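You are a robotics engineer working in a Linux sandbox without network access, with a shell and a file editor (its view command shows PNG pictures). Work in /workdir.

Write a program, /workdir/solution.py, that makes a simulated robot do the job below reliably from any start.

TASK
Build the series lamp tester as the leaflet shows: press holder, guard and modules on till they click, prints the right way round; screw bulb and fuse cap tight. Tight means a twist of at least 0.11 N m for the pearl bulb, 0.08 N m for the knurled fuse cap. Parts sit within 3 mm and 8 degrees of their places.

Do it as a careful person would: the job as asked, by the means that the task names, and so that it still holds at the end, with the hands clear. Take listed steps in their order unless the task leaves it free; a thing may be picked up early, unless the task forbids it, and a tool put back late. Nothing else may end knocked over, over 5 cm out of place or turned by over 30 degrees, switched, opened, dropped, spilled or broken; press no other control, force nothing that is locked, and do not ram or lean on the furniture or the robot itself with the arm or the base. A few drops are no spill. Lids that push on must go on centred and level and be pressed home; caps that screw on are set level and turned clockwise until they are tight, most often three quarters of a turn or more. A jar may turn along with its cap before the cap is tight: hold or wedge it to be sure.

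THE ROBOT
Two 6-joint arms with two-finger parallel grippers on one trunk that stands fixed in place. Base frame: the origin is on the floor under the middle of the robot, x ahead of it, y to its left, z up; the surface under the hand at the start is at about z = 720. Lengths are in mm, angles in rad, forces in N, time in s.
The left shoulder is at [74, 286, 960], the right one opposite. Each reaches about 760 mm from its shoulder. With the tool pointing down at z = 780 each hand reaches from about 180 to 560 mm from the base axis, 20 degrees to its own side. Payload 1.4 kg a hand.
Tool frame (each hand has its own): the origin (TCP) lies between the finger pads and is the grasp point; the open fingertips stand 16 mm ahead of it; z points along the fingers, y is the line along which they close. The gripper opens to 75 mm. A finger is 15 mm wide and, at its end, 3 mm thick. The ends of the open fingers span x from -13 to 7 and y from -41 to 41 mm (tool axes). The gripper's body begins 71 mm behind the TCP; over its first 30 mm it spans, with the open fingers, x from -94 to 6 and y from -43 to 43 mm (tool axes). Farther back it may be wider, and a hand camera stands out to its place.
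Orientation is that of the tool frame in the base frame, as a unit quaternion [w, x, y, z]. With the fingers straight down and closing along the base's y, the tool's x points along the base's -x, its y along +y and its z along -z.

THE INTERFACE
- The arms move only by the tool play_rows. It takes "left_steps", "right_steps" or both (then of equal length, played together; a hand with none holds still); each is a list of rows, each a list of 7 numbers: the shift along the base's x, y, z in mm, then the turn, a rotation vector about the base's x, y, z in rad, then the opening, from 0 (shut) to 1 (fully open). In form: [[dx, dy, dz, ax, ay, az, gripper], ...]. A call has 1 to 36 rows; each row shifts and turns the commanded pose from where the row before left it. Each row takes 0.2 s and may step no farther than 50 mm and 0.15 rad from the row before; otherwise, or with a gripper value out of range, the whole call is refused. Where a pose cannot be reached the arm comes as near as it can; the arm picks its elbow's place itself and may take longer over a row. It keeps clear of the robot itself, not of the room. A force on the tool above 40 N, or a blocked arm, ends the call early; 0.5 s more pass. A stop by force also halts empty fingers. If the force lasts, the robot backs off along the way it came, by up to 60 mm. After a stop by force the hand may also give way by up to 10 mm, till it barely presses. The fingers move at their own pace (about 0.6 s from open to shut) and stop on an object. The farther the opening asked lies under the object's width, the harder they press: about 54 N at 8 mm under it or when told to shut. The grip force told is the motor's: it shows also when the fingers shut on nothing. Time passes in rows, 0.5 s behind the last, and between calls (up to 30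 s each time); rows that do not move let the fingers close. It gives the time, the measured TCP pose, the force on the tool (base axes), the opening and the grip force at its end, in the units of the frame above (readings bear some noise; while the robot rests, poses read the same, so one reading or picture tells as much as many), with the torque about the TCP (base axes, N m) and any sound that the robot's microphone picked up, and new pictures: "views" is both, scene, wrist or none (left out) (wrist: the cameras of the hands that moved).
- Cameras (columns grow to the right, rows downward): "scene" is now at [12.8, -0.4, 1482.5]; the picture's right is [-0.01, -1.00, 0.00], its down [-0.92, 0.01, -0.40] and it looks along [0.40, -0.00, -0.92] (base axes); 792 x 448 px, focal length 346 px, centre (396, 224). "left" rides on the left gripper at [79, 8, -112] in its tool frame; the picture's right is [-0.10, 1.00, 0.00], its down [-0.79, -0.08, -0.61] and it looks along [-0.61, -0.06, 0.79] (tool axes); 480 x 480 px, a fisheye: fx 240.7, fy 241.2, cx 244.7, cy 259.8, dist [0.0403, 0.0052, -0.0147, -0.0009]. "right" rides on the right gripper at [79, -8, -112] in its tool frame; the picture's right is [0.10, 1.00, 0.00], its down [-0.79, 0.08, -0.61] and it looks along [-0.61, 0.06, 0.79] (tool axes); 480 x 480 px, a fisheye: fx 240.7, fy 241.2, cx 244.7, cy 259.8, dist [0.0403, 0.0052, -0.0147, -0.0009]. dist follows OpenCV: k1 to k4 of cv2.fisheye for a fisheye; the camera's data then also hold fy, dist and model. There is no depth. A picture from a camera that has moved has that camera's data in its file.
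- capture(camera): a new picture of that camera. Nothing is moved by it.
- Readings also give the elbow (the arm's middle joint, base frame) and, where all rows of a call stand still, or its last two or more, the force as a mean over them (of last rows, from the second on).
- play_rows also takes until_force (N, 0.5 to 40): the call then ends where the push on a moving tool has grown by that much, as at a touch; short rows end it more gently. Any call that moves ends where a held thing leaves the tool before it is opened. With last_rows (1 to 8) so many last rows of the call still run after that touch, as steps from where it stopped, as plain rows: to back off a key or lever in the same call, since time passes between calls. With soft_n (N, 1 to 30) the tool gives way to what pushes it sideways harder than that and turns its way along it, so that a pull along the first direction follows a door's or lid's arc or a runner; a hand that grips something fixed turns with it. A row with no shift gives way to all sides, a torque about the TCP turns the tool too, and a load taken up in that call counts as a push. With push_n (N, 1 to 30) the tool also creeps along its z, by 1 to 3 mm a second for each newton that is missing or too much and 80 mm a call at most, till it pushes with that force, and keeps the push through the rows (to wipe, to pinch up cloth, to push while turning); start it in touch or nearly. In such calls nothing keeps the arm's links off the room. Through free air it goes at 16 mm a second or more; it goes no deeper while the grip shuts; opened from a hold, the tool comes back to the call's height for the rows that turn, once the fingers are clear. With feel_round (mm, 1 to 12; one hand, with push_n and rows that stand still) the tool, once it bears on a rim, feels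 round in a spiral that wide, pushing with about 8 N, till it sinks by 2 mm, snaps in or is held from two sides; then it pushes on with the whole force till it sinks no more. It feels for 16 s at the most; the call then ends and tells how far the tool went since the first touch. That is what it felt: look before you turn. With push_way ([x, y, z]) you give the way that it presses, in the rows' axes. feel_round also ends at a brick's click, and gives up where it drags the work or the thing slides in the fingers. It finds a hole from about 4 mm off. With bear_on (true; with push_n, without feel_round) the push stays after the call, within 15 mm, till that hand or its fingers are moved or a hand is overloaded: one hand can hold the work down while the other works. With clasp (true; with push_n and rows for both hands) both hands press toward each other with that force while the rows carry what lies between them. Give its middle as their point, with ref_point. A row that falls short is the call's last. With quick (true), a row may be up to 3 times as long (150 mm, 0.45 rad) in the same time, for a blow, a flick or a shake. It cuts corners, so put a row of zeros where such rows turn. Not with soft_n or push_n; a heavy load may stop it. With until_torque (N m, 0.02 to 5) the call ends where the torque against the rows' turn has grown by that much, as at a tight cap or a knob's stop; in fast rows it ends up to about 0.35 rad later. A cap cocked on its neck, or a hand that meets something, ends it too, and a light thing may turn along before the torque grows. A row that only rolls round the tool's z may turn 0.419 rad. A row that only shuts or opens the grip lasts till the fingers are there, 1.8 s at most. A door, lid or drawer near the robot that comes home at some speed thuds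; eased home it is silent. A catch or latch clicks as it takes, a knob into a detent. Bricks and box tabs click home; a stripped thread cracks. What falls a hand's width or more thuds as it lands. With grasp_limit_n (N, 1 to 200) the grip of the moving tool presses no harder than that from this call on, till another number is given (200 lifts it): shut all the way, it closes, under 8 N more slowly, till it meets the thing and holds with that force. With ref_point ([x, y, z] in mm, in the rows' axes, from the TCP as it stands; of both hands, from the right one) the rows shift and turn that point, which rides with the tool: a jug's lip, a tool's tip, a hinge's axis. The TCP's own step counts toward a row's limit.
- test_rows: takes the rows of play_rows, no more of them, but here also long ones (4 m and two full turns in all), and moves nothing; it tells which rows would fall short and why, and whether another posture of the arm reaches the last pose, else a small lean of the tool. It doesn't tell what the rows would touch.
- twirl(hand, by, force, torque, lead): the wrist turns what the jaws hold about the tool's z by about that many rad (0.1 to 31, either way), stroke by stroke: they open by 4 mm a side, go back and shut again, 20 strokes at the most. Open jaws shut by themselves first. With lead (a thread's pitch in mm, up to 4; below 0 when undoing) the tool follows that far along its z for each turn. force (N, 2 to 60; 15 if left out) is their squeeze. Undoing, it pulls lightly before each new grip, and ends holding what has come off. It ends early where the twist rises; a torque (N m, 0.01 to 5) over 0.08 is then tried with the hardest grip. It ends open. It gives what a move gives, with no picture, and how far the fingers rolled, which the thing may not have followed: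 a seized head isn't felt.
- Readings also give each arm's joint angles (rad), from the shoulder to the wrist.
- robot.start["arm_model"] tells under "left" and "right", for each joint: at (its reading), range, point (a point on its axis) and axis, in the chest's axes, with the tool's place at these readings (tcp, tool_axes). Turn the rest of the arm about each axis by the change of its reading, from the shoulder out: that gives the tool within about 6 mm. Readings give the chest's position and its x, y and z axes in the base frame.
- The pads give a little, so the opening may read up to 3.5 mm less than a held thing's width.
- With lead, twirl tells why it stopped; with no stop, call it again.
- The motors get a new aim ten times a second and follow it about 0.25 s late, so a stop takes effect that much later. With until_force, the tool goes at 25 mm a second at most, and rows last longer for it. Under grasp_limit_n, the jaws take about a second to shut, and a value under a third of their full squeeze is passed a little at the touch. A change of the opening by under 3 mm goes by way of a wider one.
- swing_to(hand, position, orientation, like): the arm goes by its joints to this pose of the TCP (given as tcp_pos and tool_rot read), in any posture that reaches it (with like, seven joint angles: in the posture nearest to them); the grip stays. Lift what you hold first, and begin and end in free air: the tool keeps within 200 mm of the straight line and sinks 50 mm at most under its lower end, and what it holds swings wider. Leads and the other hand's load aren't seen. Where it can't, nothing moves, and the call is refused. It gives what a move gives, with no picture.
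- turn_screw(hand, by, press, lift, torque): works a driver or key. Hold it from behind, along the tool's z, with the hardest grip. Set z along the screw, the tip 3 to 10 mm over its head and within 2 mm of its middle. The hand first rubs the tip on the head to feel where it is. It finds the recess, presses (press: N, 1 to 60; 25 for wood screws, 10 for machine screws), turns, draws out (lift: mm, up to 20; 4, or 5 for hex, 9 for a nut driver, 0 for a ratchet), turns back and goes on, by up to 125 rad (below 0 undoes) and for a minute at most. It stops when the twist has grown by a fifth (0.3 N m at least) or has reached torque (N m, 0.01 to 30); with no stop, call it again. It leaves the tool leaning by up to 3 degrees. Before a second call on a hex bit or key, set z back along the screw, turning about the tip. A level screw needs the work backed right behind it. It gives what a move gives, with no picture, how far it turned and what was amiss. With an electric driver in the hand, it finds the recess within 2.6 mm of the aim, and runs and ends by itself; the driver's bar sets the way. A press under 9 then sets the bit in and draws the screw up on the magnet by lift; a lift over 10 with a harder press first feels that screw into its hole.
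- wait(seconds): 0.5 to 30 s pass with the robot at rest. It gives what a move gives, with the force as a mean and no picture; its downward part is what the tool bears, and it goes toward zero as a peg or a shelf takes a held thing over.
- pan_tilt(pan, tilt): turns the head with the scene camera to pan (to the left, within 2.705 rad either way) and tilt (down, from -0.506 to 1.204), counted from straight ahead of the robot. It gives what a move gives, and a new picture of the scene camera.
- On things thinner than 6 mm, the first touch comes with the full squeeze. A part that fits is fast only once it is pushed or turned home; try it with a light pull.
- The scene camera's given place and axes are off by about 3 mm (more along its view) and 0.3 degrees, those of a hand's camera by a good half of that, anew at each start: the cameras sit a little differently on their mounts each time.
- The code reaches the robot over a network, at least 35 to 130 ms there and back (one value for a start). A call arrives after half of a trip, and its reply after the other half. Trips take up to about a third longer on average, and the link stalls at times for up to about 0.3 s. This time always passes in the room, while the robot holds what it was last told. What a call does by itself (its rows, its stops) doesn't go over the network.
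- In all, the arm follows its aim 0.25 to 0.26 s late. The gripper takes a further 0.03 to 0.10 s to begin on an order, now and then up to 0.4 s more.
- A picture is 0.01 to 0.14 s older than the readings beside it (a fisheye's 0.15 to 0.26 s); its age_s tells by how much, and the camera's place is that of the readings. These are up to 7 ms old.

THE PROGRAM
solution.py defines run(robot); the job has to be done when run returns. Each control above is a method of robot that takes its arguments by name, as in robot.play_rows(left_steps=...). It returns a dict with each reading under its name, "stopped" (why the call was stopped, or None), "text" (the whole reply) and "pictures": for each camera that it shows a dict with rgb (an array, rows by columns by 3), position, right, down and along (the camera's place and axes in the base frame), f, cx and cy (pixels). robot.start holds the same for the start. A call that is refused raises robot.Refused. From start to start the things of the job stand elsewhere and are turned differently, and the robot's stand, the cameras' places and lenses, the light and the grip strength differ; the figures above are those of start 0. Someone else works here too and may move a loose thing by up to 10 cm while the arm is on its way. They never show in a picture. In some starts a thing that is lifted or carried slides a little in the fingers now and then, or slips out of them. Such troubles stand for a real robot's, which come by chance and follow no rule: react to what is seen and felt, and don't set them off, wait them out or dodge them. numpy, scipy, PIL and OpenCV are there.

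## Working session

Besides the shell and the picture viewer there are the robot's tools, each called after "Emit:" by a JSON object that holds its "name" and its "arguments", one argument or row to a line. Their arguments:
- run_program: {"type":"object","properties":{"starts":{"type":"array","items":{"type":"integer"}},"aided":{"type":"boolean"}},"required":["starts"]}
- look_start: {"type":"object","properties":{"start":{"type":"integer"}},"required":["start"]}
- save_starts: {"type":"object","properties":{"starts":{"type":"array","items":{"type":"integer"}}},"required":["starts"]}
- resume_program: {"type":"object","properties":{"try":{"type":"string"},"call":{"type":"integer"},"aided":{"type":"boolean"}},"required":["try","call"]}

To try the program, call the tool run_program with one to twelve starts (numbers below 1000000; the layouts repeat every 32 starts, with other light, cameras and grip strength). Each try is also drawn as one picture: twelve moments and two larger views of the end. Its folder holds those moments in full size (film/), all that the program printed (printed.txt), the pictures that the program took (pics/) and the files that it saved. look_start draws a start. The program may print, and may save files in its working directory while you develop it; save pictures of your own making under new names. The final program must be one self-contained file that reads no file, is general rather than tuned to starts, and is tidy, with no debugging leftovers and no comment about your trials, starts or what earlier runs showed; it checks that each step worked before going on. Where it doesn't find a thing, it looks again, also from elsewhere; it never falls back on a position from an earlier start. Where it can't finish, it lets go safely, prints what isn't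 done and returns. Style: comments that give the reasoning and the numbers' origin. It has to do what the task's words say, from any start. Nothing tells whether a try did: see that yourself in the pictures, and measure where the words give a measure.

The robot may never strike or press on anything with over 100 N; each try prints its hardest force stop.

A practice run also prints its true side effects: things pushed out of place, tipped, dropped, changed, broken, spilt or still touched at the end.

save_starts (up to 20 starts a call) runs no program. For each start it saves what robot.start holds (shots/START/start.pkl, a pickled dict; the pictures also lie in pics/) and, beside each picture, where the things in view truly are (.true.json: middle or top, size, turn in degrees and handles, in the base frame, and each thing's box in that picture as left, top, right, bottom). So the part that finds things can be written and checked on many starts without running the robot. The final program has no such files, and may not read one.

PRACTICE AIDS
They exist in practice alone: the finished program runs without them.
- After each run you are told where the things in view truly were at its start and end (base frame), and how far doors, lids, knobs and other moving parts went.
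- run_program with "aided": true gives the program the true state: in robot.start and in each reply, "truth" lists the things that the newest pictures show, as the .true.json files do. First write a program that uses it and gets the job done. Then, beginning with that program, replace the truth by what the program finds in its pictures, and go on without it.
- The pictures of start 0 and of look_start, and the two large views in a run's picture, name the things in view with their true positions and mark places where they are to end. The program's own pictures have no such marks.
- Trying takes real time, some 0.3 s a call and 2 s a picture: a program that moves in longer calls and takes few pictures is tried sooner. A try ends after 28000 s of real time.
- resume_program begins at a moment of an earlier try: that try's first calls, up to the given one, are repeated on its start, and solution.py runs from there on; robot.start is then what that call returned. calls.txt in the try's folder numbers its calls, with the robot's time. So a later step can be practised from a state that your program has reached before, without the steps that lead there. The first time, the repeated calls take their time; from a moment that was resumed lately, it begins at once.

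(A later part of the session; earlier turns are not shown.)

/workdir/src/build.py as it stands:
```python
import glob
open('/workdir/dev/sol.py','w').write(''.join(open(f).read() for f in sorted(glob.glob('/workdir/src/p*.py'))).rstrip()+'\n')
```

```bash
cd /workdir && ls -la . src dev runs && cat build.py
```

```text
.:
total 56
drwxr-xr-x  9 agent agent 4096 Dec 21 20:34 .
drwxr-xr-x 22 root  root  4096 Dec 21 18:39 ..
drwxr-xr-x  3 agent agent 4096 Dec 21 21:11 dev
-rw-r--r--  1 agent agent  842 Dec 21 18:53 kin.py
-rw-r--r--  1 agent agent  681 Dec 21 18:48 lay.py
-rw-r--r--  1 agent agent  918 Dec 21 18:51 mont.py
drwxr-xr-x  2 agent agent 4096 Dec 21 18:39 pics
drwxr-xr-x 38 agent agent 4096 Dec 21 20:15 runs
drwxr-xr-x 34 agent agent 4096 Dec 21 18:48 shots
-rw-r--r--  1 agent agent  470 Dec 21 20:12 solution.py
drwxr-xr-x  2 agent agent 4096 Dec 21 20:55 src
drwxr-xr-x  3 agent agent 4096 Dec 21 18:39 start0
drwxr-xr-x  2 agent agent 4096 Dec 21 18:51 v

dev:
total 656
drwxr-xr-x 3 agent agent   4096 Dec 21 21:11 .
drwxr-xr-x 9 agent agent   4096 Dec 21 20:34 ..
drwxr-xr-x 2 agent agent   4096 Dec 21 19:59 __pycache__
-rw-r--r-- 1 agent agent    878 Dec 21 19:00 a1.py
-rw-r--r-- 1 agent agent   1169 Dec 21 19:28 a10.py
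-rw-r--r-- 1 agent agent   3811 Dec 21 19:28 a11.py
-rw-r--r-- 1 agent agent   1352 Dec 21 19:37 a12.py
-rw-r--r-- 1 agent agent   1127 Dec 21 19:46 a13.py
-rw-r--r-- 1 agent agent    843 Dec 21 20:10 a14.py
-rw-r--r-- 1 agent agent    484 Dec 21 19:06 a2.py
-rw-r--r-- 1 agent agent   1059 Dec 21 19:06 a3.py
-rw-r--r-- 1 agent agent   1267 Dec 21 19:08 a4.py
-rw-r--r-- 1 agent agent   3226 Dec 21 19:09 a5.py
-rw-r--r-- 1 agent agent   1367 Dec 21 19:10 a6.py
-rw-r--r-- 1 agent agent   1014 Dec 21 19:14 a7.py
-rw-r--r-- 1 agent agent   2518 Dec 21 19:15 a8.py
-rw-r--r-- 1 agent agent    792 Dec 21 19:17 a9.py
-rw-r--r-- 1 agent agent    264 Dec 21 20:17 b1.py
-rw-r--r-- 1 agent agent   1157 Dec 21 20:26 b2.py
-rw-r--r-- 1 agent agent    953 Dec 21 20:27 b3.py
-rw-r--r-- 1 agent agent   1358 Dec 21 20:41 b4.py
-rw-r--r-- 1 agent agent   2003 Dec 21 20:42 b5.py
-rw-r--r-- 1 agent agent   1004 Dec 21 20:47 b6.py
-rw-r--r-- 1 agent agent    331 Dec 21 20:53 b7.py
-rw-r--r-- 1 agent agent 117862 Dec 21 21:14 benches.pkl
-rw-r--r-- 1 agent agent   1682 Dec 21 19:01 bot.py
-rw-r--r-- 1 agent agent    889 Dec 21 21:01 c1.py
-rw-r--r-- 1 agent agent   1232 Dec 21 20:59 c2.py
-rw-r--r-- 1 agent agent    400 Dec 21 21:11 c3.py
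-rw-r--r-- 1 agent agent   1138 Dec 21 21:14 c4.py
-rw-r--r-- 1 agent agent    457 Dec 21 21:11 c5.py
-rw-r--r-- 1 agent agent 224377 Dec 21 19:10 cal1.pkl
-rw-r--r-- 1 agent agent   5987 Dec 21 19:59 core.py
-rw-r--r-- 1 agent agent   2592 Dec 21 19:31 exp.py
-rw-r--r-- 1 agent agent   5187 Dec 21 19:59 exp2.py
-rw-r--r-- 1 agent agent   2198 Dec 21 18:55 k.py
-rw-r--r-- 1 agent agent   2424 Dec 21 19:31 parts.py
-rw-r--r-- 1 agent agent 115541 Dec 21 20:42 rigs.pkl
-rw-r--r-- 1 agent agent   7737 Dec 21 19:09 see.py
-rw-r--r-- 1 agent agent  40390 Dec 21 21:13 sol.py
-rw-r--r-- 1 agent agent   2290 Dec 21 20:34 u.py
-rw-r--r-- 1 agent agent   1454 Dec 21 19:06 v.py

runs:
total 152
drwxr-xr-x 38 agent agent 4096 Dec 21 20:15 .
drwxr-xr-x  9 agent agent 4096 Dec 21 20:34 ..
drwxr-xr-x  3 agent agent 4096 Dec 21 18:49 003_start1
drwxr-xr-x  4 agent agent 4096 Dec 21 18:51 004_start1
drwxr-xr-x  4 agent agent 4096 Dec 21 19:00 005_start1
drwxr-xr-x  4 agent agent 4096 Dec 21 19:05 006_start1
drwxr-xr-x  4 agent agent 4096 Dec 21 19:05 006_start12
drwxr-xr-x  4 agent agent 4096 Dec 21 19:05 006_start2
drwxr-xr-x  4 agent agent 4096 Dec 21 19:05 006_start6
drwxr-xr-x  4 agent agent 4096 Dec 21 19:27 007_start1
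drwxr-xr-x  4 agent agent 4096 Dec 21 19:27 007_start12
drwxr-xr-x  4 agent agent 4096 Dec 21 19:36 008_start1
drwxr-xr-x  4 agent agent 4096 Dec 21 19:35 008_start12
drwxr-xr-x  4 agent agent 4096 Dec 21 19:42 009_start1
drwxr-xr-x  4 agent agent 4096 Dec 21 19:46 010_start1
drwxr-xr-x  4 agent agent 4096 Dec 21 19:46 010_start2
drwxr-xr-x  4 agent agent 4096 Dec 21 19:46 010_start3
drwxr-xr-x  4 agent agent 4096 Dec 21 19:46 010_start5
drwxr-xr-x  4 agent agent 4096 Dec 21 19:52 011_start1
drwxr-xr-x  4 agent agent 4096 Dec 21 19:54 011_start2
drwxr-xr-x  4 agent agent 4096 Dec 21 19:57 011_start3
drwxr-xr-x  4 agent agent 4096 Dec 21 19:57 011_start5
drwxr-xr-x  4 agent agent 4096 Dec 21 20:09 012_start1
drwxr-xr-x  4 agent agent 4096 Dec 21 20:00 012_start2
drwxr-xr-x  4 agent agent 4096 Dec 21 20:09 012_start23
drwxr-xr-x  4 agent agent 4096 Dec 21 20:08 012_start3
drwxr-xr-x  4 agent agent 4096 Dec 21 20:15 013_start0
drwxr-xr-x  4 agent agent 4096 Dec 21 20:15 013_start10
drwxr-xr-x  4 agent agent 4096 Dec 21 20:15 013_start11
drwxr-xr-x  4 agent agent 4096 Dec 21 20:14 013_start13
drwxr-xr-x  4 agent agent 4096 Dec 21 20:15 013_start14
drwxr-xr-x  4 agent agent 4096 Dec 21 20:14 013_start16
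drwxr-xr-x  4 agent agent 4096 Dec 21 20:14 013_start24
drwxr-xr-x  4 agent agent 4096 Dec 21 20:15 013_start25
drwxr-xr-x  4 agent agent 4096 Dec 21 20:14 013_start27
drwxr-xr-x  4 agent agent 4096 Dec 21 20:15 013_start7
drwxr-xr-x  4 agent agent 4096 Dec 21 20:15 013_start8
drwxr-xr-x  4 agent agent 4096 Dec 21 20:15 013_start9

src:
total 64
drwxr-xr-x 2 agent agent  4096 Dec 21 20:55 .
drwxr-xr-x 9 agent agent  4096 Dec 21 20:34 ..
-rw-r--r-- 1 agent agent   138 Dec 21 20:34 build.py
-rw-r--r-- 1 agent agent  4593 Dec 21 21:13 p0_head.py
-rw-r--r-- 1 agent agent  5588 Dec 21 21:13 p1_shapes.py
-rw-r--r-- 1 agent agent  5298 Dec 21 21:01 p2_kit.py
-rw-r--r-- 1 agent agent 10111 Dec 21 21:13 p3_see.py
-rw-r--r-- 1 agent agent  3397 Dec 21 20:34 p4_rig.py
-rw-r--r-- 1 agent agent 11405 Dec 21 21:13 p5_bench.pycat: build.py: No such file or directory
```

```bash
cd /workdir && cat src/p0_head.py src/p1_shapes.py src/p2_kit.py
```

```text
"""Builds the series lamp tester with two soft arms and their hand cameras.

The arms' readings are off by millimetres and degrees, while the parts fit with half a
millimetre of play.  So everything is measured in the hands' pictures, by fitting the edges of
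simple solids, and a part is always measured against the case in one and the same picture.

Lengths are in mm, angles in rad; a pose is a 4 x 4 matrix in the base frame unless told otherwise.
"""
import copy
import itertools
from dataclasses import dataclass, field, replace
from functools import cached_property, lru_cache

import cv2
import numpy as np
from scipy import ndimage
from scipy.spatial.transform import Rotation


class Trouble(Exception):
    """A step did not go as planned; the job looks again and makes a new plan."""


# ---------------------------------------------------------------------------------- geometry

X, Y, Z = np.eye(3)
DOWN = np.diag([-1., 1, -1])        # the tool straight down, its camera on the robot's side


def rot(vector):
    return cv2.Rodrigues(np.asarray(vector, float))[0]


def pose(place=(0, 0, 0), axes=np.eye(3)):
    T = np.eye(4)
    T[:3, :3], T[:3, 3] = axes, place
    return T


def turn(vector):
    return pose(axes=rot(vector))


def inv(T):
    return pose(-T[:3, :3].T @ T[:3, 3], T[:3, :3].T)


def carry(T, points):
    return np.asarray(points, float) @ T[:3, :3].T + T[:3, 3]


def up(T, height):
    return pose(Z * height) @ T


def gap(A, B):
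    """The shift and the rotation vector that take pose B to pose A."""
    return np.r_[A[:3, 3] - B[:3, 3], Rotation.from_matrix(A[:3, :3] @ B[:3, :3].T).as_rotvec()]


def nudge(T, step):
    """Undoes gap: T shifted, and turned about its own origin."""
    return pose(T[:3, 3] + step[:3], rot(step[3:6]) @ T[:3, :3])


def yaw_of(T):
    return np.arctan2(T[1, 0], T[0, 0])


def unit(v):
    return v / (np.linalg.norm(v, axis=-1, keepdims=True) + 1e-12)


def tool(place, yaw=0., tilt=0.):
    """A tool pose whose fingers lean away from the robot by tilt."""
    return pose(place, rot(Z * yaw) @ rot(-Y * tilt) @ DOWN)


# -------------------------------------------------------------------------------- kinematics

# Taken from the robot's arm model.  With all joints at zero the upper arm stands upright, the
# forearm is level and the tool points down.  Each link leads from one joint to the next.
SIDE = {'left': 1, 'right': -1}
JOINT_AXES = np.array([Z, Y, Y, Y, X, Z])
LINKS = np.array([[20, 0, 0], [0, 0, 264], [245, 0, 60], [0, 0, -74], [0, 0, 0], [-44, 0, -166.3]])
JOINT_LOW = np.array([-2.4, -1.5, -1.2, -3.0, -1.45, -1.98])
JOINT_HIGH = np.array([2.4, 2.0, 1.4, -0.07, 1.45, 1.98])


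def shoulder(hand):
    return np.array([60., 300 * SIDE[hand], 960])


def chain(hand, joints):
    """The tool's pose, and each joint's place and axis."""
    place, axes, places, turns = shoulder(hand), np.eye(3), [], []
    for axis, link, angle in zip(JOINT_AXES, LINKS, joints):
        places.append(place)
        turns.append(axes @ axis)
        axes = axes @ rot(axis * angle)
        place = place + axes @ link
    return pose(place, axes @ DOWN), np.array(places), np.array(turns)


def forward(hand, joints):
    return chain(hand, joints)[0]


def jacobian(hand, joints):
    T, places, axes = chain(hand, joints)
    return np.vstack([np.cross(axes, T[:3, 3] - places).T, axes.T])


def inverse(hand, T):
    """The joints (elbow up) for a pose or an array of poses; NaN where it is out of reach."""
    R = T[..., :3, :3] @ DOWN
    wrist = T[..., :3, 3] - R @ LINKS[5] - shoulder(hand)
    swing = np.arctan2(wrist[..., 1], wrist[..., 0])
    cos, sin = np.cos(swing)[..., None], np.sin(swing)[..., None]
    ahead, aside = cos * R[..., 0, :] + sin * R[..., 1, :], cos * R[..., 1, :] - sin * R[..., 0, :]
    pitch = np.arctan2(ahead[..., 2], R[..., 2, 2])
    out = np.hypot(wrist[..., 0], wrist[..., 1]) - LINKS[0, 0] - LINKS[3, 2] * np.sin(pitch)
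    rise = wrist[..., 2] - LINKS[3, 2] * np.cos(pitch)
    upper, fore, span = LINKS[1, 2], np.linalg.norm(LINKS[2]), np.hypot(out, rise)
    with np.errstate(invalid='ignore'):
        lift = np.arccos((upper ** 2 + span ** 2 - fore ** 2) / (2 * upper * span))
        drop = np.arccos((fore ** 2 + span ** 2 - upper ** 2) / (2 * fore * span))
    lean = np.pi / 2 - np.arctan2(rise, out) - lift
    elbow = np.arctan2(LINKS[2, 2], LINKS[2, 0]) + lift + drop - np.pi / 2
    return np.stack([swing, lean, elbow, pitch - lean - elbow, np.arcsin(np.clip(-aside[..., 2], -1, 1)),
                     np.arctan2(aside[..., 0], aside[..., 1])], -1)


# ------------------------------------------------------------------------------------ shapes

@lru_cache(None)
def outline(size, step):
    """Points round a circle (one size) or a rectangle (two), and their outward normals."""
    if len(size) == 1:
        count = max(12, int(np.pi * size[0] / step))
        angle = (np.arange(count) + .5) * 2 * np.pi / count
        normals = np.outer(np.cos(angle), X) + np.outer(np.sin(angle), Y)
        return normals * size[0] / 2, normals
    sides = []
    for out, along, (depth, length) in ((X, Y, size), (-X, Y, size), (Y, X, size[::-1]), (-Y, X, size[::-1])):
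        reach = length / 2 - min(2, length / 4)                     # corners are blurred: keep off them
        row = np.outer(np.linspace(-reach, reach, max(2, int(length / step))), along)
        sides.append((row + out * depth / 2, 0 * row + out))
    return np.concatenate(sides, 1)


@dataclass
class Solid:
    """An upright box (two sizes) or cylinder (one size).  With no height it is a flat mark.

    rims tells which outlines show in pictures: t(op), b(ottom), s(ides); 'ball' makes it a ball.
    """
    size: tuple
    low: float
    high: float
    colour: str
    rims: str = 'tbs'
    frame: np.ndarray = field(default_factory=pose)

    def hull(self):
        """Points round the solid's top and bottom, whose convex hull it is."""
        ring = outline(self.size, self.size[0] / 6)[0]
        if len(self.size) == 2:
            ring = np.vstack([ring, [(i * self.size[0], j * self.size[1], 0) for i in (-.5, .5) for j in (-.5, .5)]])
        if self.rims == 'ball':
            rings = [ring * np.cos(a) + Z * (self.low + self.size[0] * (1 + np.sin(a)) / 2)
                     for a in np.linspace(-np.pi / 2, np.pi / 2, 9)]
        else:
            rings = [ring + Z * self.low, ring + Z * self.high]
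        return carry(self.frame, np.vstack(rings))

    def distance(self, points):
        """About how far outside the solid the points lie; negative inside."""
        local = (points - self.frame[:3, 3]) @ self.frame[:3, :3]
        x, y, z = local[..., 0], local[..., 1], local[..., 2] - (self.low + self.high) / 2
        if self.rims == 'ball':
            return np.sqrt(x * x + y * y + z * z) - self.size[0] / 2
        if len(self.size) == 1:
            across = np.hypot(x, y) - self.size[0] / 2
        else:
            across = np.maximum(abs(x) - self.size[0] / 2, abs(y) - self.size[1] / 2)
        return np.maximum(across, abs(z) - (self.high - self.low) / 2)

    def edges(self, eye, step):
        """The silhouette seen from eye: points, tangents, and a direction out of the solid."""
        eye = carry(inv(self.frame), eye)
        ring, normals = outline(self.size, step)
        radius, found = self.size[0] / 2, []
        if self.rims == 'ball':
            middle = Z * (self.low + radius)
            toward, near = unit(eye - middle), radius / np.linalg.norm(eye - middle)
            across = unit(np.cross(toward, [0, 1, .01]))
            normals = normals[:, :2] @ [across, np.cross(toward, across)]
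            found.append((middle + radius * (near * toward + np.sqrt(1 - near ** 2) * normals),
                          np.cross(toward, normals), normals))
        elif self.low == self.high:
            if eye[2] > self.high:
                found.append((ring + Z * self.high, np.cross(Z, normals), normals))
        else:
            facing = np.sum((eye - ring) * normals, 1) > 0
            for rim, height, out in (('t', self.high, Z), ('b', self.low, -Z)):
                if rim in self.rims:
                    open_face = (eye - Z * height) @ out > 0
                    pick = facing != open_face
                    found.append((ring[pick] + Z * height, np.cross(Z, normals[pick]),
                                  normals[pick] if open_face else out))
            if 's' in self.rims:
                if len(self.size) == 1:
                    half = np.arccos(min(1, radius / np.hypot(*eye[:2])))
                    corners = [radius * rot(Z * side * half) @ unit(eye * [1, 1, 0]) for side in (-1, 1)]
                else:
                    a, b = self.size[0] / 2, self.size[1] / 2
                    corners = [np.array([i * a, j * b, 0]) for i in (-1, 1) for j in (-1, 1)
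                               if (i * eye[0] > a) != (j * eye[1] > b)]
                heights = np.arange(self.low + 1.5, self.high - 1.4, step)
                found += [(corner + np.outer(heights, Z), Z, unit(corner)) for corner in corners]
        axes = self.frame[:3, :3].T
        return [np.stack(np.broadcast_arrays(carry(self.frame, p), t @ axes, o @ axes), 1) for p, t, o in found]


def mark(size, place, colour, turned=(0, 0, 0)):
    return Solid(size, 0, 0, colour, frame=pose(place, rot(turned)))


def placed(shape, T):
    """A shape is a list of solids; this one stands at pose T."""
    return [replace(solid, frame=T @ solid.frame) for solid in shape]


def hull(shape):
    return np.vstack([solid.hull() for solid in shape])


def distance(shape, points):
    nearest = np.full(points.shape[:-1], np.inf)
    for solid in shape:
        if solid.high > solid.low:
            nearest = np.minimum(nearest, solid.distance(points))
    return nearest


def hidden(shape, points, eye):
    """Which points the shape hides from the eye.  The red guard is an open cage and hides none."""
    rays = points[..., None, :] + unit(eye - points)[..., None, :] * 1.5 * 1.21 ** np.arange(24)[:, None]
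    return (distance([solid for solid in shape if solid.colour != 'red'], rays) < -.05).any(-1)


# ----------------------------------------------------------------------------------- the kit

# The kit's measures were taken from pictures of it.  A part's origin is the middle of its foot;
# the case's is the middle of its panel.  Both have x pointing away from whoever reads the print.
TABLE = 720.
PANEL = 770.


@dataclass(eq=False)
class Part:
    name: str
    shape: list
    seat: tuple             # its foot in the case's frame, when it is home
    entry: float            # how far the foot goes on from the mouth to the seat
    play: float             # how far off centre the mouth still takes it
    width: tuple            # between the fingers: along its x and y, or its diameter
    hold: float             # the height at which the pads hold it
    squeeze: float          # grip force
    hole: tuple = ()        # its hole in the panel
    light: tuple = ()       # points of its print that are lighter than those opposite them
    press: tuple = ()       # height and finger opening for pressing it on from above
    thread: tuple = ()      # pitch, turns to the stop, grip force for tightening
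    sunk: float = 0         # how deep it may stand in a hole of its pad

    @property
    def middle(self):
        return Z * max(solid.high for solid in self.shape) / 2

    @property
    def symmetry(self):
        """The turns about its own axis that make no difference to it."""
        count = 24 if len(self.width) == 1 else 1 if self.light else 2
        return np.array([turn(Z * 2 * np.pi * k / count) for k in range(count)])

    def rests(self):
        """The poses in which it can lie on a level surface with its middle over the origin; upright first."""
        points, found = hull(self.shape) - self.middle, {}
        tilts = np.radians(np.arange(0, 360, 2))
        for axis in (Y, X)[:len(self.width)]:
            heights = np.array([-carry(turn(axis * tilt), points)[:, 2].min() for tilt in tilts])
            stable = heights == ndimage.minimum_filter(heights, 15, mode='wrap')
            stable[0] = True
            for tilt, height in zip(tilts[stable], heights[stable]):
                if tilt <= np.pi or len(self.width) == 2:
                    T = pose(Z * height) @ turn(axis * tilt) @ pose(-self.middle)
                    found.setdefault(tuple(T[2, :3].round(1)), T)
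        return list(found.values())


PARTS = [
    Part('voltmeter',
         [Solid((29.6, 43.9), 0, 22, 'dark', 'bs'), Solid((36, 50), 22, 32.4, 'dark'),
          mark((25, 45.6), (1.9, 0, 34), 'print')],
         seat=(30, -22, -22), entry=22, play=1.0, width=(36, 50), hold=29, squeeze=200, hole=(31, 45),
         light=((12, 12, 34), (12.5, 0, 34), (12, -12, 34), (-.7, 13.7, 34)), press=(34, 30)),
    Part('switch',
         [Solid((26.4, 20.9), 0, 22, 'dark', 'bs'), Solid((32, 26), 22, 30.4, 'dark'),
          mark((21.7, 16.3), (-.4, 0, 33.7), 'green')],
         seat=(-33, 2, -22), entry=22, play=1.0, width=(32, 26), hold=28, squeeze=200, hole=(28, 22),
         light=((-6.8, 3, 33.7), (-6.8, -3, 33.7), (6, 0, 33.7), (7.5, 0, 33.7)), press=(30.4, 19.5)),
    Part('outlet',
         [Solid((22.4, 44), 0, 22, 'dark', 'bs'), Solid((28.6, 49.4), 22.4, 30.4, 'white'),
          mark((6.3, 7.1), (0, 8.3, 30.6), 'dark'), mark((6.3, 7.1), (0, -8.3, 30.6), 'dark')],
         seat=(-33, -66, -22), entry=22, play=1.0, width=(29, 50), hold=28, squeeze=200, hole=(24, 45),
         press=(30.4, 30)),
    Part('fuse',
         [Solid((6,), 0, 32, 'beige')],
         seat=(33, -88, -12), entry=22, play=.8, width=(6,), hold=28, squeeze=200, sunk=13),
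    Part('fuse cap',
         [Solid((16.4,), 0, 5.1, 'dark', 'bs'), Solid((21.6,), 5.1, 20, 'dark', 'bs'),
          Solid((19.5,), 20, 21.5, 'dark', 't')],
         seat=(33, -88, 4), entry=6, play=1.5, width=(22,), hold=15, squeeze=200, thread=(1.5, 3, 25)),
    Part('lamp holder',
         [Solid((34,), 0, 18, 'white', 'bs'), Solid((57.6,), 18.2, 23.4, 'white', 'tb'),
          Solid((48.6,), 23.4, 31, 'white', 'ts'), Solid((40,), 31, 58, 'white', 'ts'),
          mark((27.7,), (0, 0, 58), 'brass')],
         seat=(12, 68, -18), entry=18, play=1.1, width=(40,), hold=47, squeeze=200, hole=(35,), press=(58, 31)),
    Part('bulb',
         [Solid((26.5,), 1.7, 20, 'metal', 'bs'), Solid((33,), 27, 40, 'white', ''),
          Solid((44,), 30, 74, 'white', 'ball')],
         seat=(12, 68, 16), entry=24, play=1.5, width=(44,), hold=50, squeeze=20, thread=(3.6, 2.5, 12)),
    Part('guard',
         [Solid((54.6,), 0, 10, 'red', 'bs'), Solid((54.6,), 42.9, 51, 'red', 'bs'),
          Solid((54.6,), 75.8, 88.7, 'red'), mark((15.7,), (0, 0, 101), 'red')],
         seat=(12, 68, 5), entry=60, play=2.0, width=(54,), hold=80, squeeze=30, press=(101, 6)),
]

CASE = [Solid((130, 230), -24, 0, 'cream', 't'), Solid((126, 226), TABLE - PANEL, -24, 'dark', ''),
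        mark((130, 230), (0, 0, 0), 'cream')]
FUSE_TUBE = Solid((12.7,), 1, 10, 'dark', 'ts', pose((33, -88, 0)))
PAD = [Solid((184, 164), -24, 0, 'pink', ''), mark((181, 161), (0, 0, 0), 'pink')]
# An A3 card that leans back; its origin is the middle of its lower edge.
LEAFLET = [Solid((297, 420), -120, 0, 'white', '', turn(-Y * 1.1) @ pose(X * 148.5)),
           Solid((297, 420), 0, 0, 'white', '', turn(-Y * 1.1) @ pose(X * 148.5))]
```

```bash
cd /workdir && cat src/p3_see.py src/p4_rig.py
```

```text
# ---------------------------------------------------------------------------------- pictures

# Where a colour meets its surroundings, this mix of red, green and blue falls from inside to
# outside.  The other colours may be lighter or darker than what is behind them.
TONES = {'dark': (-1 / 3, -1 / 3, -1 / 3), 'print': (1 / 3, 1 / 3, 1 / 3), 'red': (1, -.6, -.4),
         'pink': (1, -.8, -.2), 'green': (-.5, 1, -.2), 'brass': (0, -.3, -.7)}
# A finger's corners in the tool's frame, y counted from its pad.
FINGER = np.array([(7, 0, 16), (7, 3, 16), (-4, 0, 16), (-4, 3, 16), (8, 24, -52),
                   (12, 24, -72), (12, 0, -72), (-62, 0, -72), (-62, 20, -72)], float)


def mount(hand):
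    """The hand camera's pose in the tool's frame, as the robot gives it."""
    side = SIDE[hand]
    axes = [[-.0975 * side, -.7871, -.609], [.9952, -.0771 * side, -.0597 * side], [0, -.612, .7908]]
    return pose((79.2, 7.7 * side, -112.3), Rotation.from_matrix(axes).as_matrix())


def sample(image, pixels, how=cv2.INTER_LINEAR):
    flat = pixels.reshape(-1, 2).astype(np.float32)
    grid = np.pad(flat, ((0, 1024 - len(flat) % 1024), (0, 0))).reshape(-1, 1024, 2)    # remap wants rows
    found = cv2.remap(image, grid, None, how).reshape((-1,) + image.shape[2:])
    return found[:len(flat)].reshape(pixels.shape[:-1] + image.shape[2:])


def spread(image, size):
    return cv2.dilate(image.astype(np.float32), np.ones((size, size), np.uint8))


class View:
    """A picture of a hand's fisheye, with the joint readings at which it was taken."""

    def __init__(self, picture, hand, joints, opening, rig):
        self.lens, self.hand, self.joints = picture, hand, joints
        self.rgb = cv2.GaussianBlur(picture['rgb'].astype(np.float32), (0, 0), .6)
        self.camera = rig.camera(hand, joints)
        self.free = np.zeros(self.rgb.shape[:2], np.uint8)          # 1 where the room shows
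        cv2.circle(self.free, (int(picture['cx']), int(picture['cy'])), 262, 1, -1)     # the lens's circle
        self.free[:3] = self.free[:, :3] = self.free[:, -3:] = 0
        self.free[326:, 68:422] = 0                                 # the gripper's body
        for side in (-1, 1):
            finger = carry(self.camera @ inv(rig.mount(hand)), (FINGER + Y * opening / 2) * [1, side, 1])
            self.free[self.silhouette(finger, 2)] = 0

    @cached_property
    def shades(self):
        """Logarithms of lightness, of red over green, and of blue over green."""
        red, green, blue = cv2.split(np.log(self.rgb + 6))
        return np.dstack([(red + green + blue) / 3, red - green, blue - green])

    def colours(self, table):
        """Masks of the kit's colours.  They are judged against the table's shade, which cancels the camera's cast."""
        light, red, blue = cv2.split(self.shades - table)
        pale, dark = (light > -.6) & (red < .3), (light < -.4) & (abs(red) < .35)
        masks = {'dark': dark, 'white': pale, 'metal': red < .3, 'print': pale, 'red': red > .55,
                 'green': (red < -.1) | (light > 0), 'brass': dark | (blue < -.2), 'beige': (blue < .03) | dark,
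                 'pink': (red > .25) & (red < .6) & (blue > -.02), 'cream': (red - blue > .12) & pale}
        return {name: spread(mask, 3).astype(np.uint8) for name, mask in masks.items()}

    @cached_property
    def strokes(self):
        """For eight directions of the normal: how well an edge like that passes by each pixel."""
        tones = (800 * np.log(self.rgb + 20)).astype(np.float32)
        slopes = [cv2.Sobel(tones, cv2.CV_32F, *order, scale=1 / 8) for order in ((1, 0), (0, 1))]
        strongest = np.hypot(*slopes).argmax(2)[..., None]
        dx, dy = (np.take_along_axis(slope, strongest, 2)[..., 0] for slope in slopes)
        # An edge rises by 3 % a pixel somewhere; grain stays under half of that.
        edge = (cv2.Canny(dx.astype(np.int16), dy.astype(np.int16), 14, 26, L2gradient=True) > 0) * self.free
        return np.array([cv2.GaussianBlur(spread(edge * np.cos(np.arctan2(dy, dx) - k * np.pi / 8) ** 4, 3), (0, 0), .7)
                         for k in range(8)])

    @cached_property
    def busy(self):
        """Where edges lie so close together that no bare surface shows between them."""
        return cv2.morphologyEx((self.strokes.max(0) > .5).astype(np.uint8), cv2.MORPH_CLOSE, np.ones((19, 19), np.uint8))

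    def project(self, points):
        local, lens = carry(inv(self.camera), points), self.lens
        radius = np.hypot(local[..., 0], local[..., 1]) + 1e-9
        angle = np.arctan2(radius, local[..., 2])
        bent = angle * np.polyval(np.r_[lens['dist'][::-1], 1], np.minimum(angle ** 2, 2))
        return local[..., :2] * (bent / radius)[..., None] * [lens['f'], lens['fy']] + [lens['cx'], lens['cy']]

    def sees(self, pixels):
        return sample(self.free, pixels, cv2.INTER_NEAREST) > 0

    def silhouette(self, points, margin=0):
        mask = np.zeros_like(self.free)
        cv2.fillConvexPoly(mask, cv2.convexHull(np.round(self.project(points)).astype(np.int32)), 1)
        return spread(mask, 2 * margin + 1) > 0

    def without(self, shape, margin=3):
        """The same picture with this shape masked out."""
        view = copy.copy(self)
        for solid in shape:
            if solid.high > solid.low:
                view.free = view.free * ~self.silhouette(solid.hull(), margin)
        return view

    def edges(self, shape, T, scenery=(), spacing=3.):
        """The shape's edge points in sight: places, pixels, outward normals there, and colours."""
        eye = carry(inv(T), self.camera[:3, 3])
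        step = round(spacing * np.linalg.norm(eye) / self.lens['f'], 1)
        runs = [(run, solid.colour) for solid in shape for run in solid.edges(eye, step)]
        edges = np.concatenate([run for run, _ in runs] + [np.zeros((0, 3, 3))])
        colours = np.array([colour for run, colour in runs for _ in run])
        points = carry(T, edges[:, 0])
        pixels = self.project(points)
        along, out = (self.project(carry(T, edges[:, 0] + .1 * edges[:, k])) - pixels for k in (1, 2))
        normals = unit(along[:, ::-1] * [-1, 1])
        normals *= np.sign(np.sum(normals * out, 1))[:, None]
        keep = ~hidden(shape, edges[:, 0], eye) & ~hidden(scenery, points, self.camera[:3, 3])
        return points[keep], pixels[keep], normals[keep], colours[keep]

    def nearest_edges(self, pixels, normals, tones, reach):
        """For each point: how far along its normal the picture's edge lies, and its strength."""
        steps = np.arange(-reach - 1.5, reach + 1.51, .5)
        line = pixels[:, None] + normals[:, None] * steps[:, None]
        along = normals[:, None, ::-1] * [-1, 1]
        profile = sum(sample(self.rgb, line + k * along) for k in (-1, 0, 1)) / 3
        fall = profile[:, :-4] - profile[:, 4:]
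        fall = np.where(tones.any(1)[:, None], np.sum(fall * tones[:, None], 2), np.linalg.norm(fall, axis=2) / 1.7)
        before, here, after, steps = fall[:, :-2], fall[:, 1:-1], fall[:, 2:], steps[3:-3]
        peak = (here >= before) & (here > after) & (here > 0) & self.sees(line[:, 3:-3])
        merit = np.where(peak, np.sqrt(abs(here)) * np.exp(-.5 * (steps / reach) ** 2), 0)
        best = np.arange(len(pixels)), merit.argmax(1)
        a, b, c = before[best], here[best], after[best]
        return steps[best[1]] + .25 * (a - c) / np.minimum(a - 2 * b + c, -1e-6), np.where(merit[best] > 0, b, 0)


@dataclass
class Fit:
    pose: np.ndarray
    score: float = 0.       # the share of the shape's edge points that lie on an edge of the picture
    count: int = 0
    cov: np.ndarray = None


def doubt(sigmas, axes=np.eye(3)):
    """The covariance of a pose whose shifts and turns along these axes have such deviations."""
    both = np.kron(np.eye(2), axes)
    return both @ np.diag(np.square(sigmas)) @ both.T


def fit(view, shape, guess, cov, reaches=(6, 4, 3, 2, 2), start=None, scenery=(), spacing=3):
    """Moves the shape from guess, as far as cov makes likely, till its edges lie on the picture's.

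    A seventh unknown tells by how many pixels blur makes light things seem to grow.
    """
    T, bloom = guess if start is None else start, 0.
    prior = np.diag(np.r_[np.zeros(6), .3 ** -2])
    prior[:6, :6] = np.linalg.inv(cov)
    for reach in reaches:
        found = view.edges(shape, T, scenery, spacing)
        points, pixels, normals, colours = (values[view.sees(found[1])] for values in found)
        if len(points) < 8:
            return Fit(T)
        tones = np.array([TONES.get(colour, (0, 0, 0)) for colour in colours])
        offsets, strength = view.nearest_edges(pixels, normals, tones, reach)
        slope = np.stack([np.sum((view.project(points + .1 * axis) - pixels) * normals, 1) / .1 for axis in (X, Y, Z)], 1)
        J = np.c_[slope, np.cross(points - T[:3, 3], slope), (colours == 'print') * 1. - (colours == 'dark')]
        offsets -= J[:, 6] * bloom
        step, strayed = np.zeros(7), np.r_[gap(T, guess), bloom]
        for scale in np.geomspace(reach, max(.6, reach / 5), 6):        # outliers count less and less
            weights = np.clip(strength / 10, 0, 1) * (strength > 2) / (1 + ((offsets - J @ step) / scale) ** 2) ** 2 / .7 ** 2
            normal = J.T @ (J * weights[:, None]) + prior
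            step = np.linalg.solve(normal, J.T @ (weights * offsets) - prior @ strayed)
        T, bloom = nudge(T, step), bloom + step[6]
    on_edge = (abs(offsets - J @ step) < 1) & (strength > 3)
    return Fit(T, on_edge.mean(), len(points), np.linalg.inv(normal)[:6, :6])


def best_fit(view, shape, guess, cov, starts, scenery=(), spacing=3):
    """A fit from the most promising of several starting poses."""
    rough = max((fit(view, shape, guess, cov, (9, 6, 3), start, scenery, spacing) for start in starts),
                key=lambda found: found.score * min(found.count, 20))
    return fit(view, shape, guess, cov, (3, 2, 2), rough.pose, scenery)


def grid(xs, ys, z=0.):
    return np.stack(np.meshgrid(xs, ys, [z], indexing='ij'), -1)[:, :, 0].astype(float)


# ------------------------------------------------------------------------------- calibration

LANDMARKS = ('case', 'left pad', 'right pad', 'leaflet')


class Rig:
    """A Kalman filter over all that is unknown but steady.

    For each arm it holds six joint offsets and the camera's shift on its mount; for each
    landmark its place and yaw.  Every picture of a landmark ties them together.
    """

    def __init__(self):
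        self.state = np.zeros(18 + 4 * len(LANDMARKS))
        self.cov = np.eye(len(self.state)) * 1.6 ** 2               # the mounts' stated error
        for hand in SIDE:
            # The readings are off by degrees but only by millimetres, so the offsets largely cancel.
            known = np.eye(6) / .045 ** 2
            for x, y, z in ((400, 0, 800), (400, 300, 800), (280, 200, 950)):
                J = jacobian(hand, inverse(hand, tool((x, y * SIDE[hand], z), 0, .3)))[:3]
                known += J.T @ J / 7. ** 2
            span = self.span(hand)[:6]
            self.cov[np.ix_(span, span)] = np.linalg.inv(known)

    @staticmethod
    def span(name):
        if name in SIDE:
            return np.arange(9) + 9 * list(SIDE).index(name)
        return np.arange(4) + 18 + 4 * LANDMARKS.index(name)

    def offsets(self, hand):
        return self.state[self.span(hand)[:6]]

    def mount(self, hand):
        return mount(hand) @ pose(self.state[self.span(hand)[6:]])

    def camera(self, hand, joints):
        return forward(hand, joints + self.offsets(hand)) @ self.mount(hand)

    def landmark(self, name):
        *place, yaw = self.state[self.span(name)]
        return pose(place, rot(Z * yaw))

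    def put(self, name, T, height_doubt):
        """Forgets what was known of a landmark and takes T for a rough guess."""
        span = self.span(name)
        self.state[span] = *T[:3, 3], yaw_of(T)
        self.cov[span] = self.cov[:, span] = 0
        self.cov[span, span] = np.square([20, 20, height_doubt, .1])

    def linearise(self, view, name, seen):
        """How far the landmark as seen from the camera lies from its place, and the slope of that."""
        def miss(change):
            rig = copy.copy(self)
            rig.state = self.state + change
            return gap(rig.camera(view.hand, view.joints) @ seen, rig.landmark(name))
        error, slope = miss(0), np.zeros((6, len(self.state)))
        for k in np.r_[self.span(view.hand), self.span(name)]:
            slope[:, k] = (miss(1e-4 * np.eye(len(self.state))[k]) - error) / 1e-4
        return error, slope

    def expect(self, view, name):
        """The covariance of where this view shows the landmark."""
        slope = self.linearise(view, name, inv(view.camera) @ self.landmark(name))[1]
        return slope @ self.cov @ slope.T + doubt([1.5, 1.5, 1.5, .005, .005, .006])

    def learn(self, view, name, found):
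        noise = found.cov + doubt([.7, .7, .7, .002, .002, .004])   # the play of the gears
        seen, before = inv(view.camera) @ found.pose, self.state
        for _ in range(3):
            error, slope = self.linearise(view, name, seen)
            gain = self.cov @ slope.T @ np.linalg.inv(slope @ self.cov @ slope.T + noise)
            self.state = before - gain @ (error + slope @ (before - self.state))
        self.cov = self.cov - gain @ slope @ self.cov
        view.camera = self.camera(view.hand, view.joints)
```

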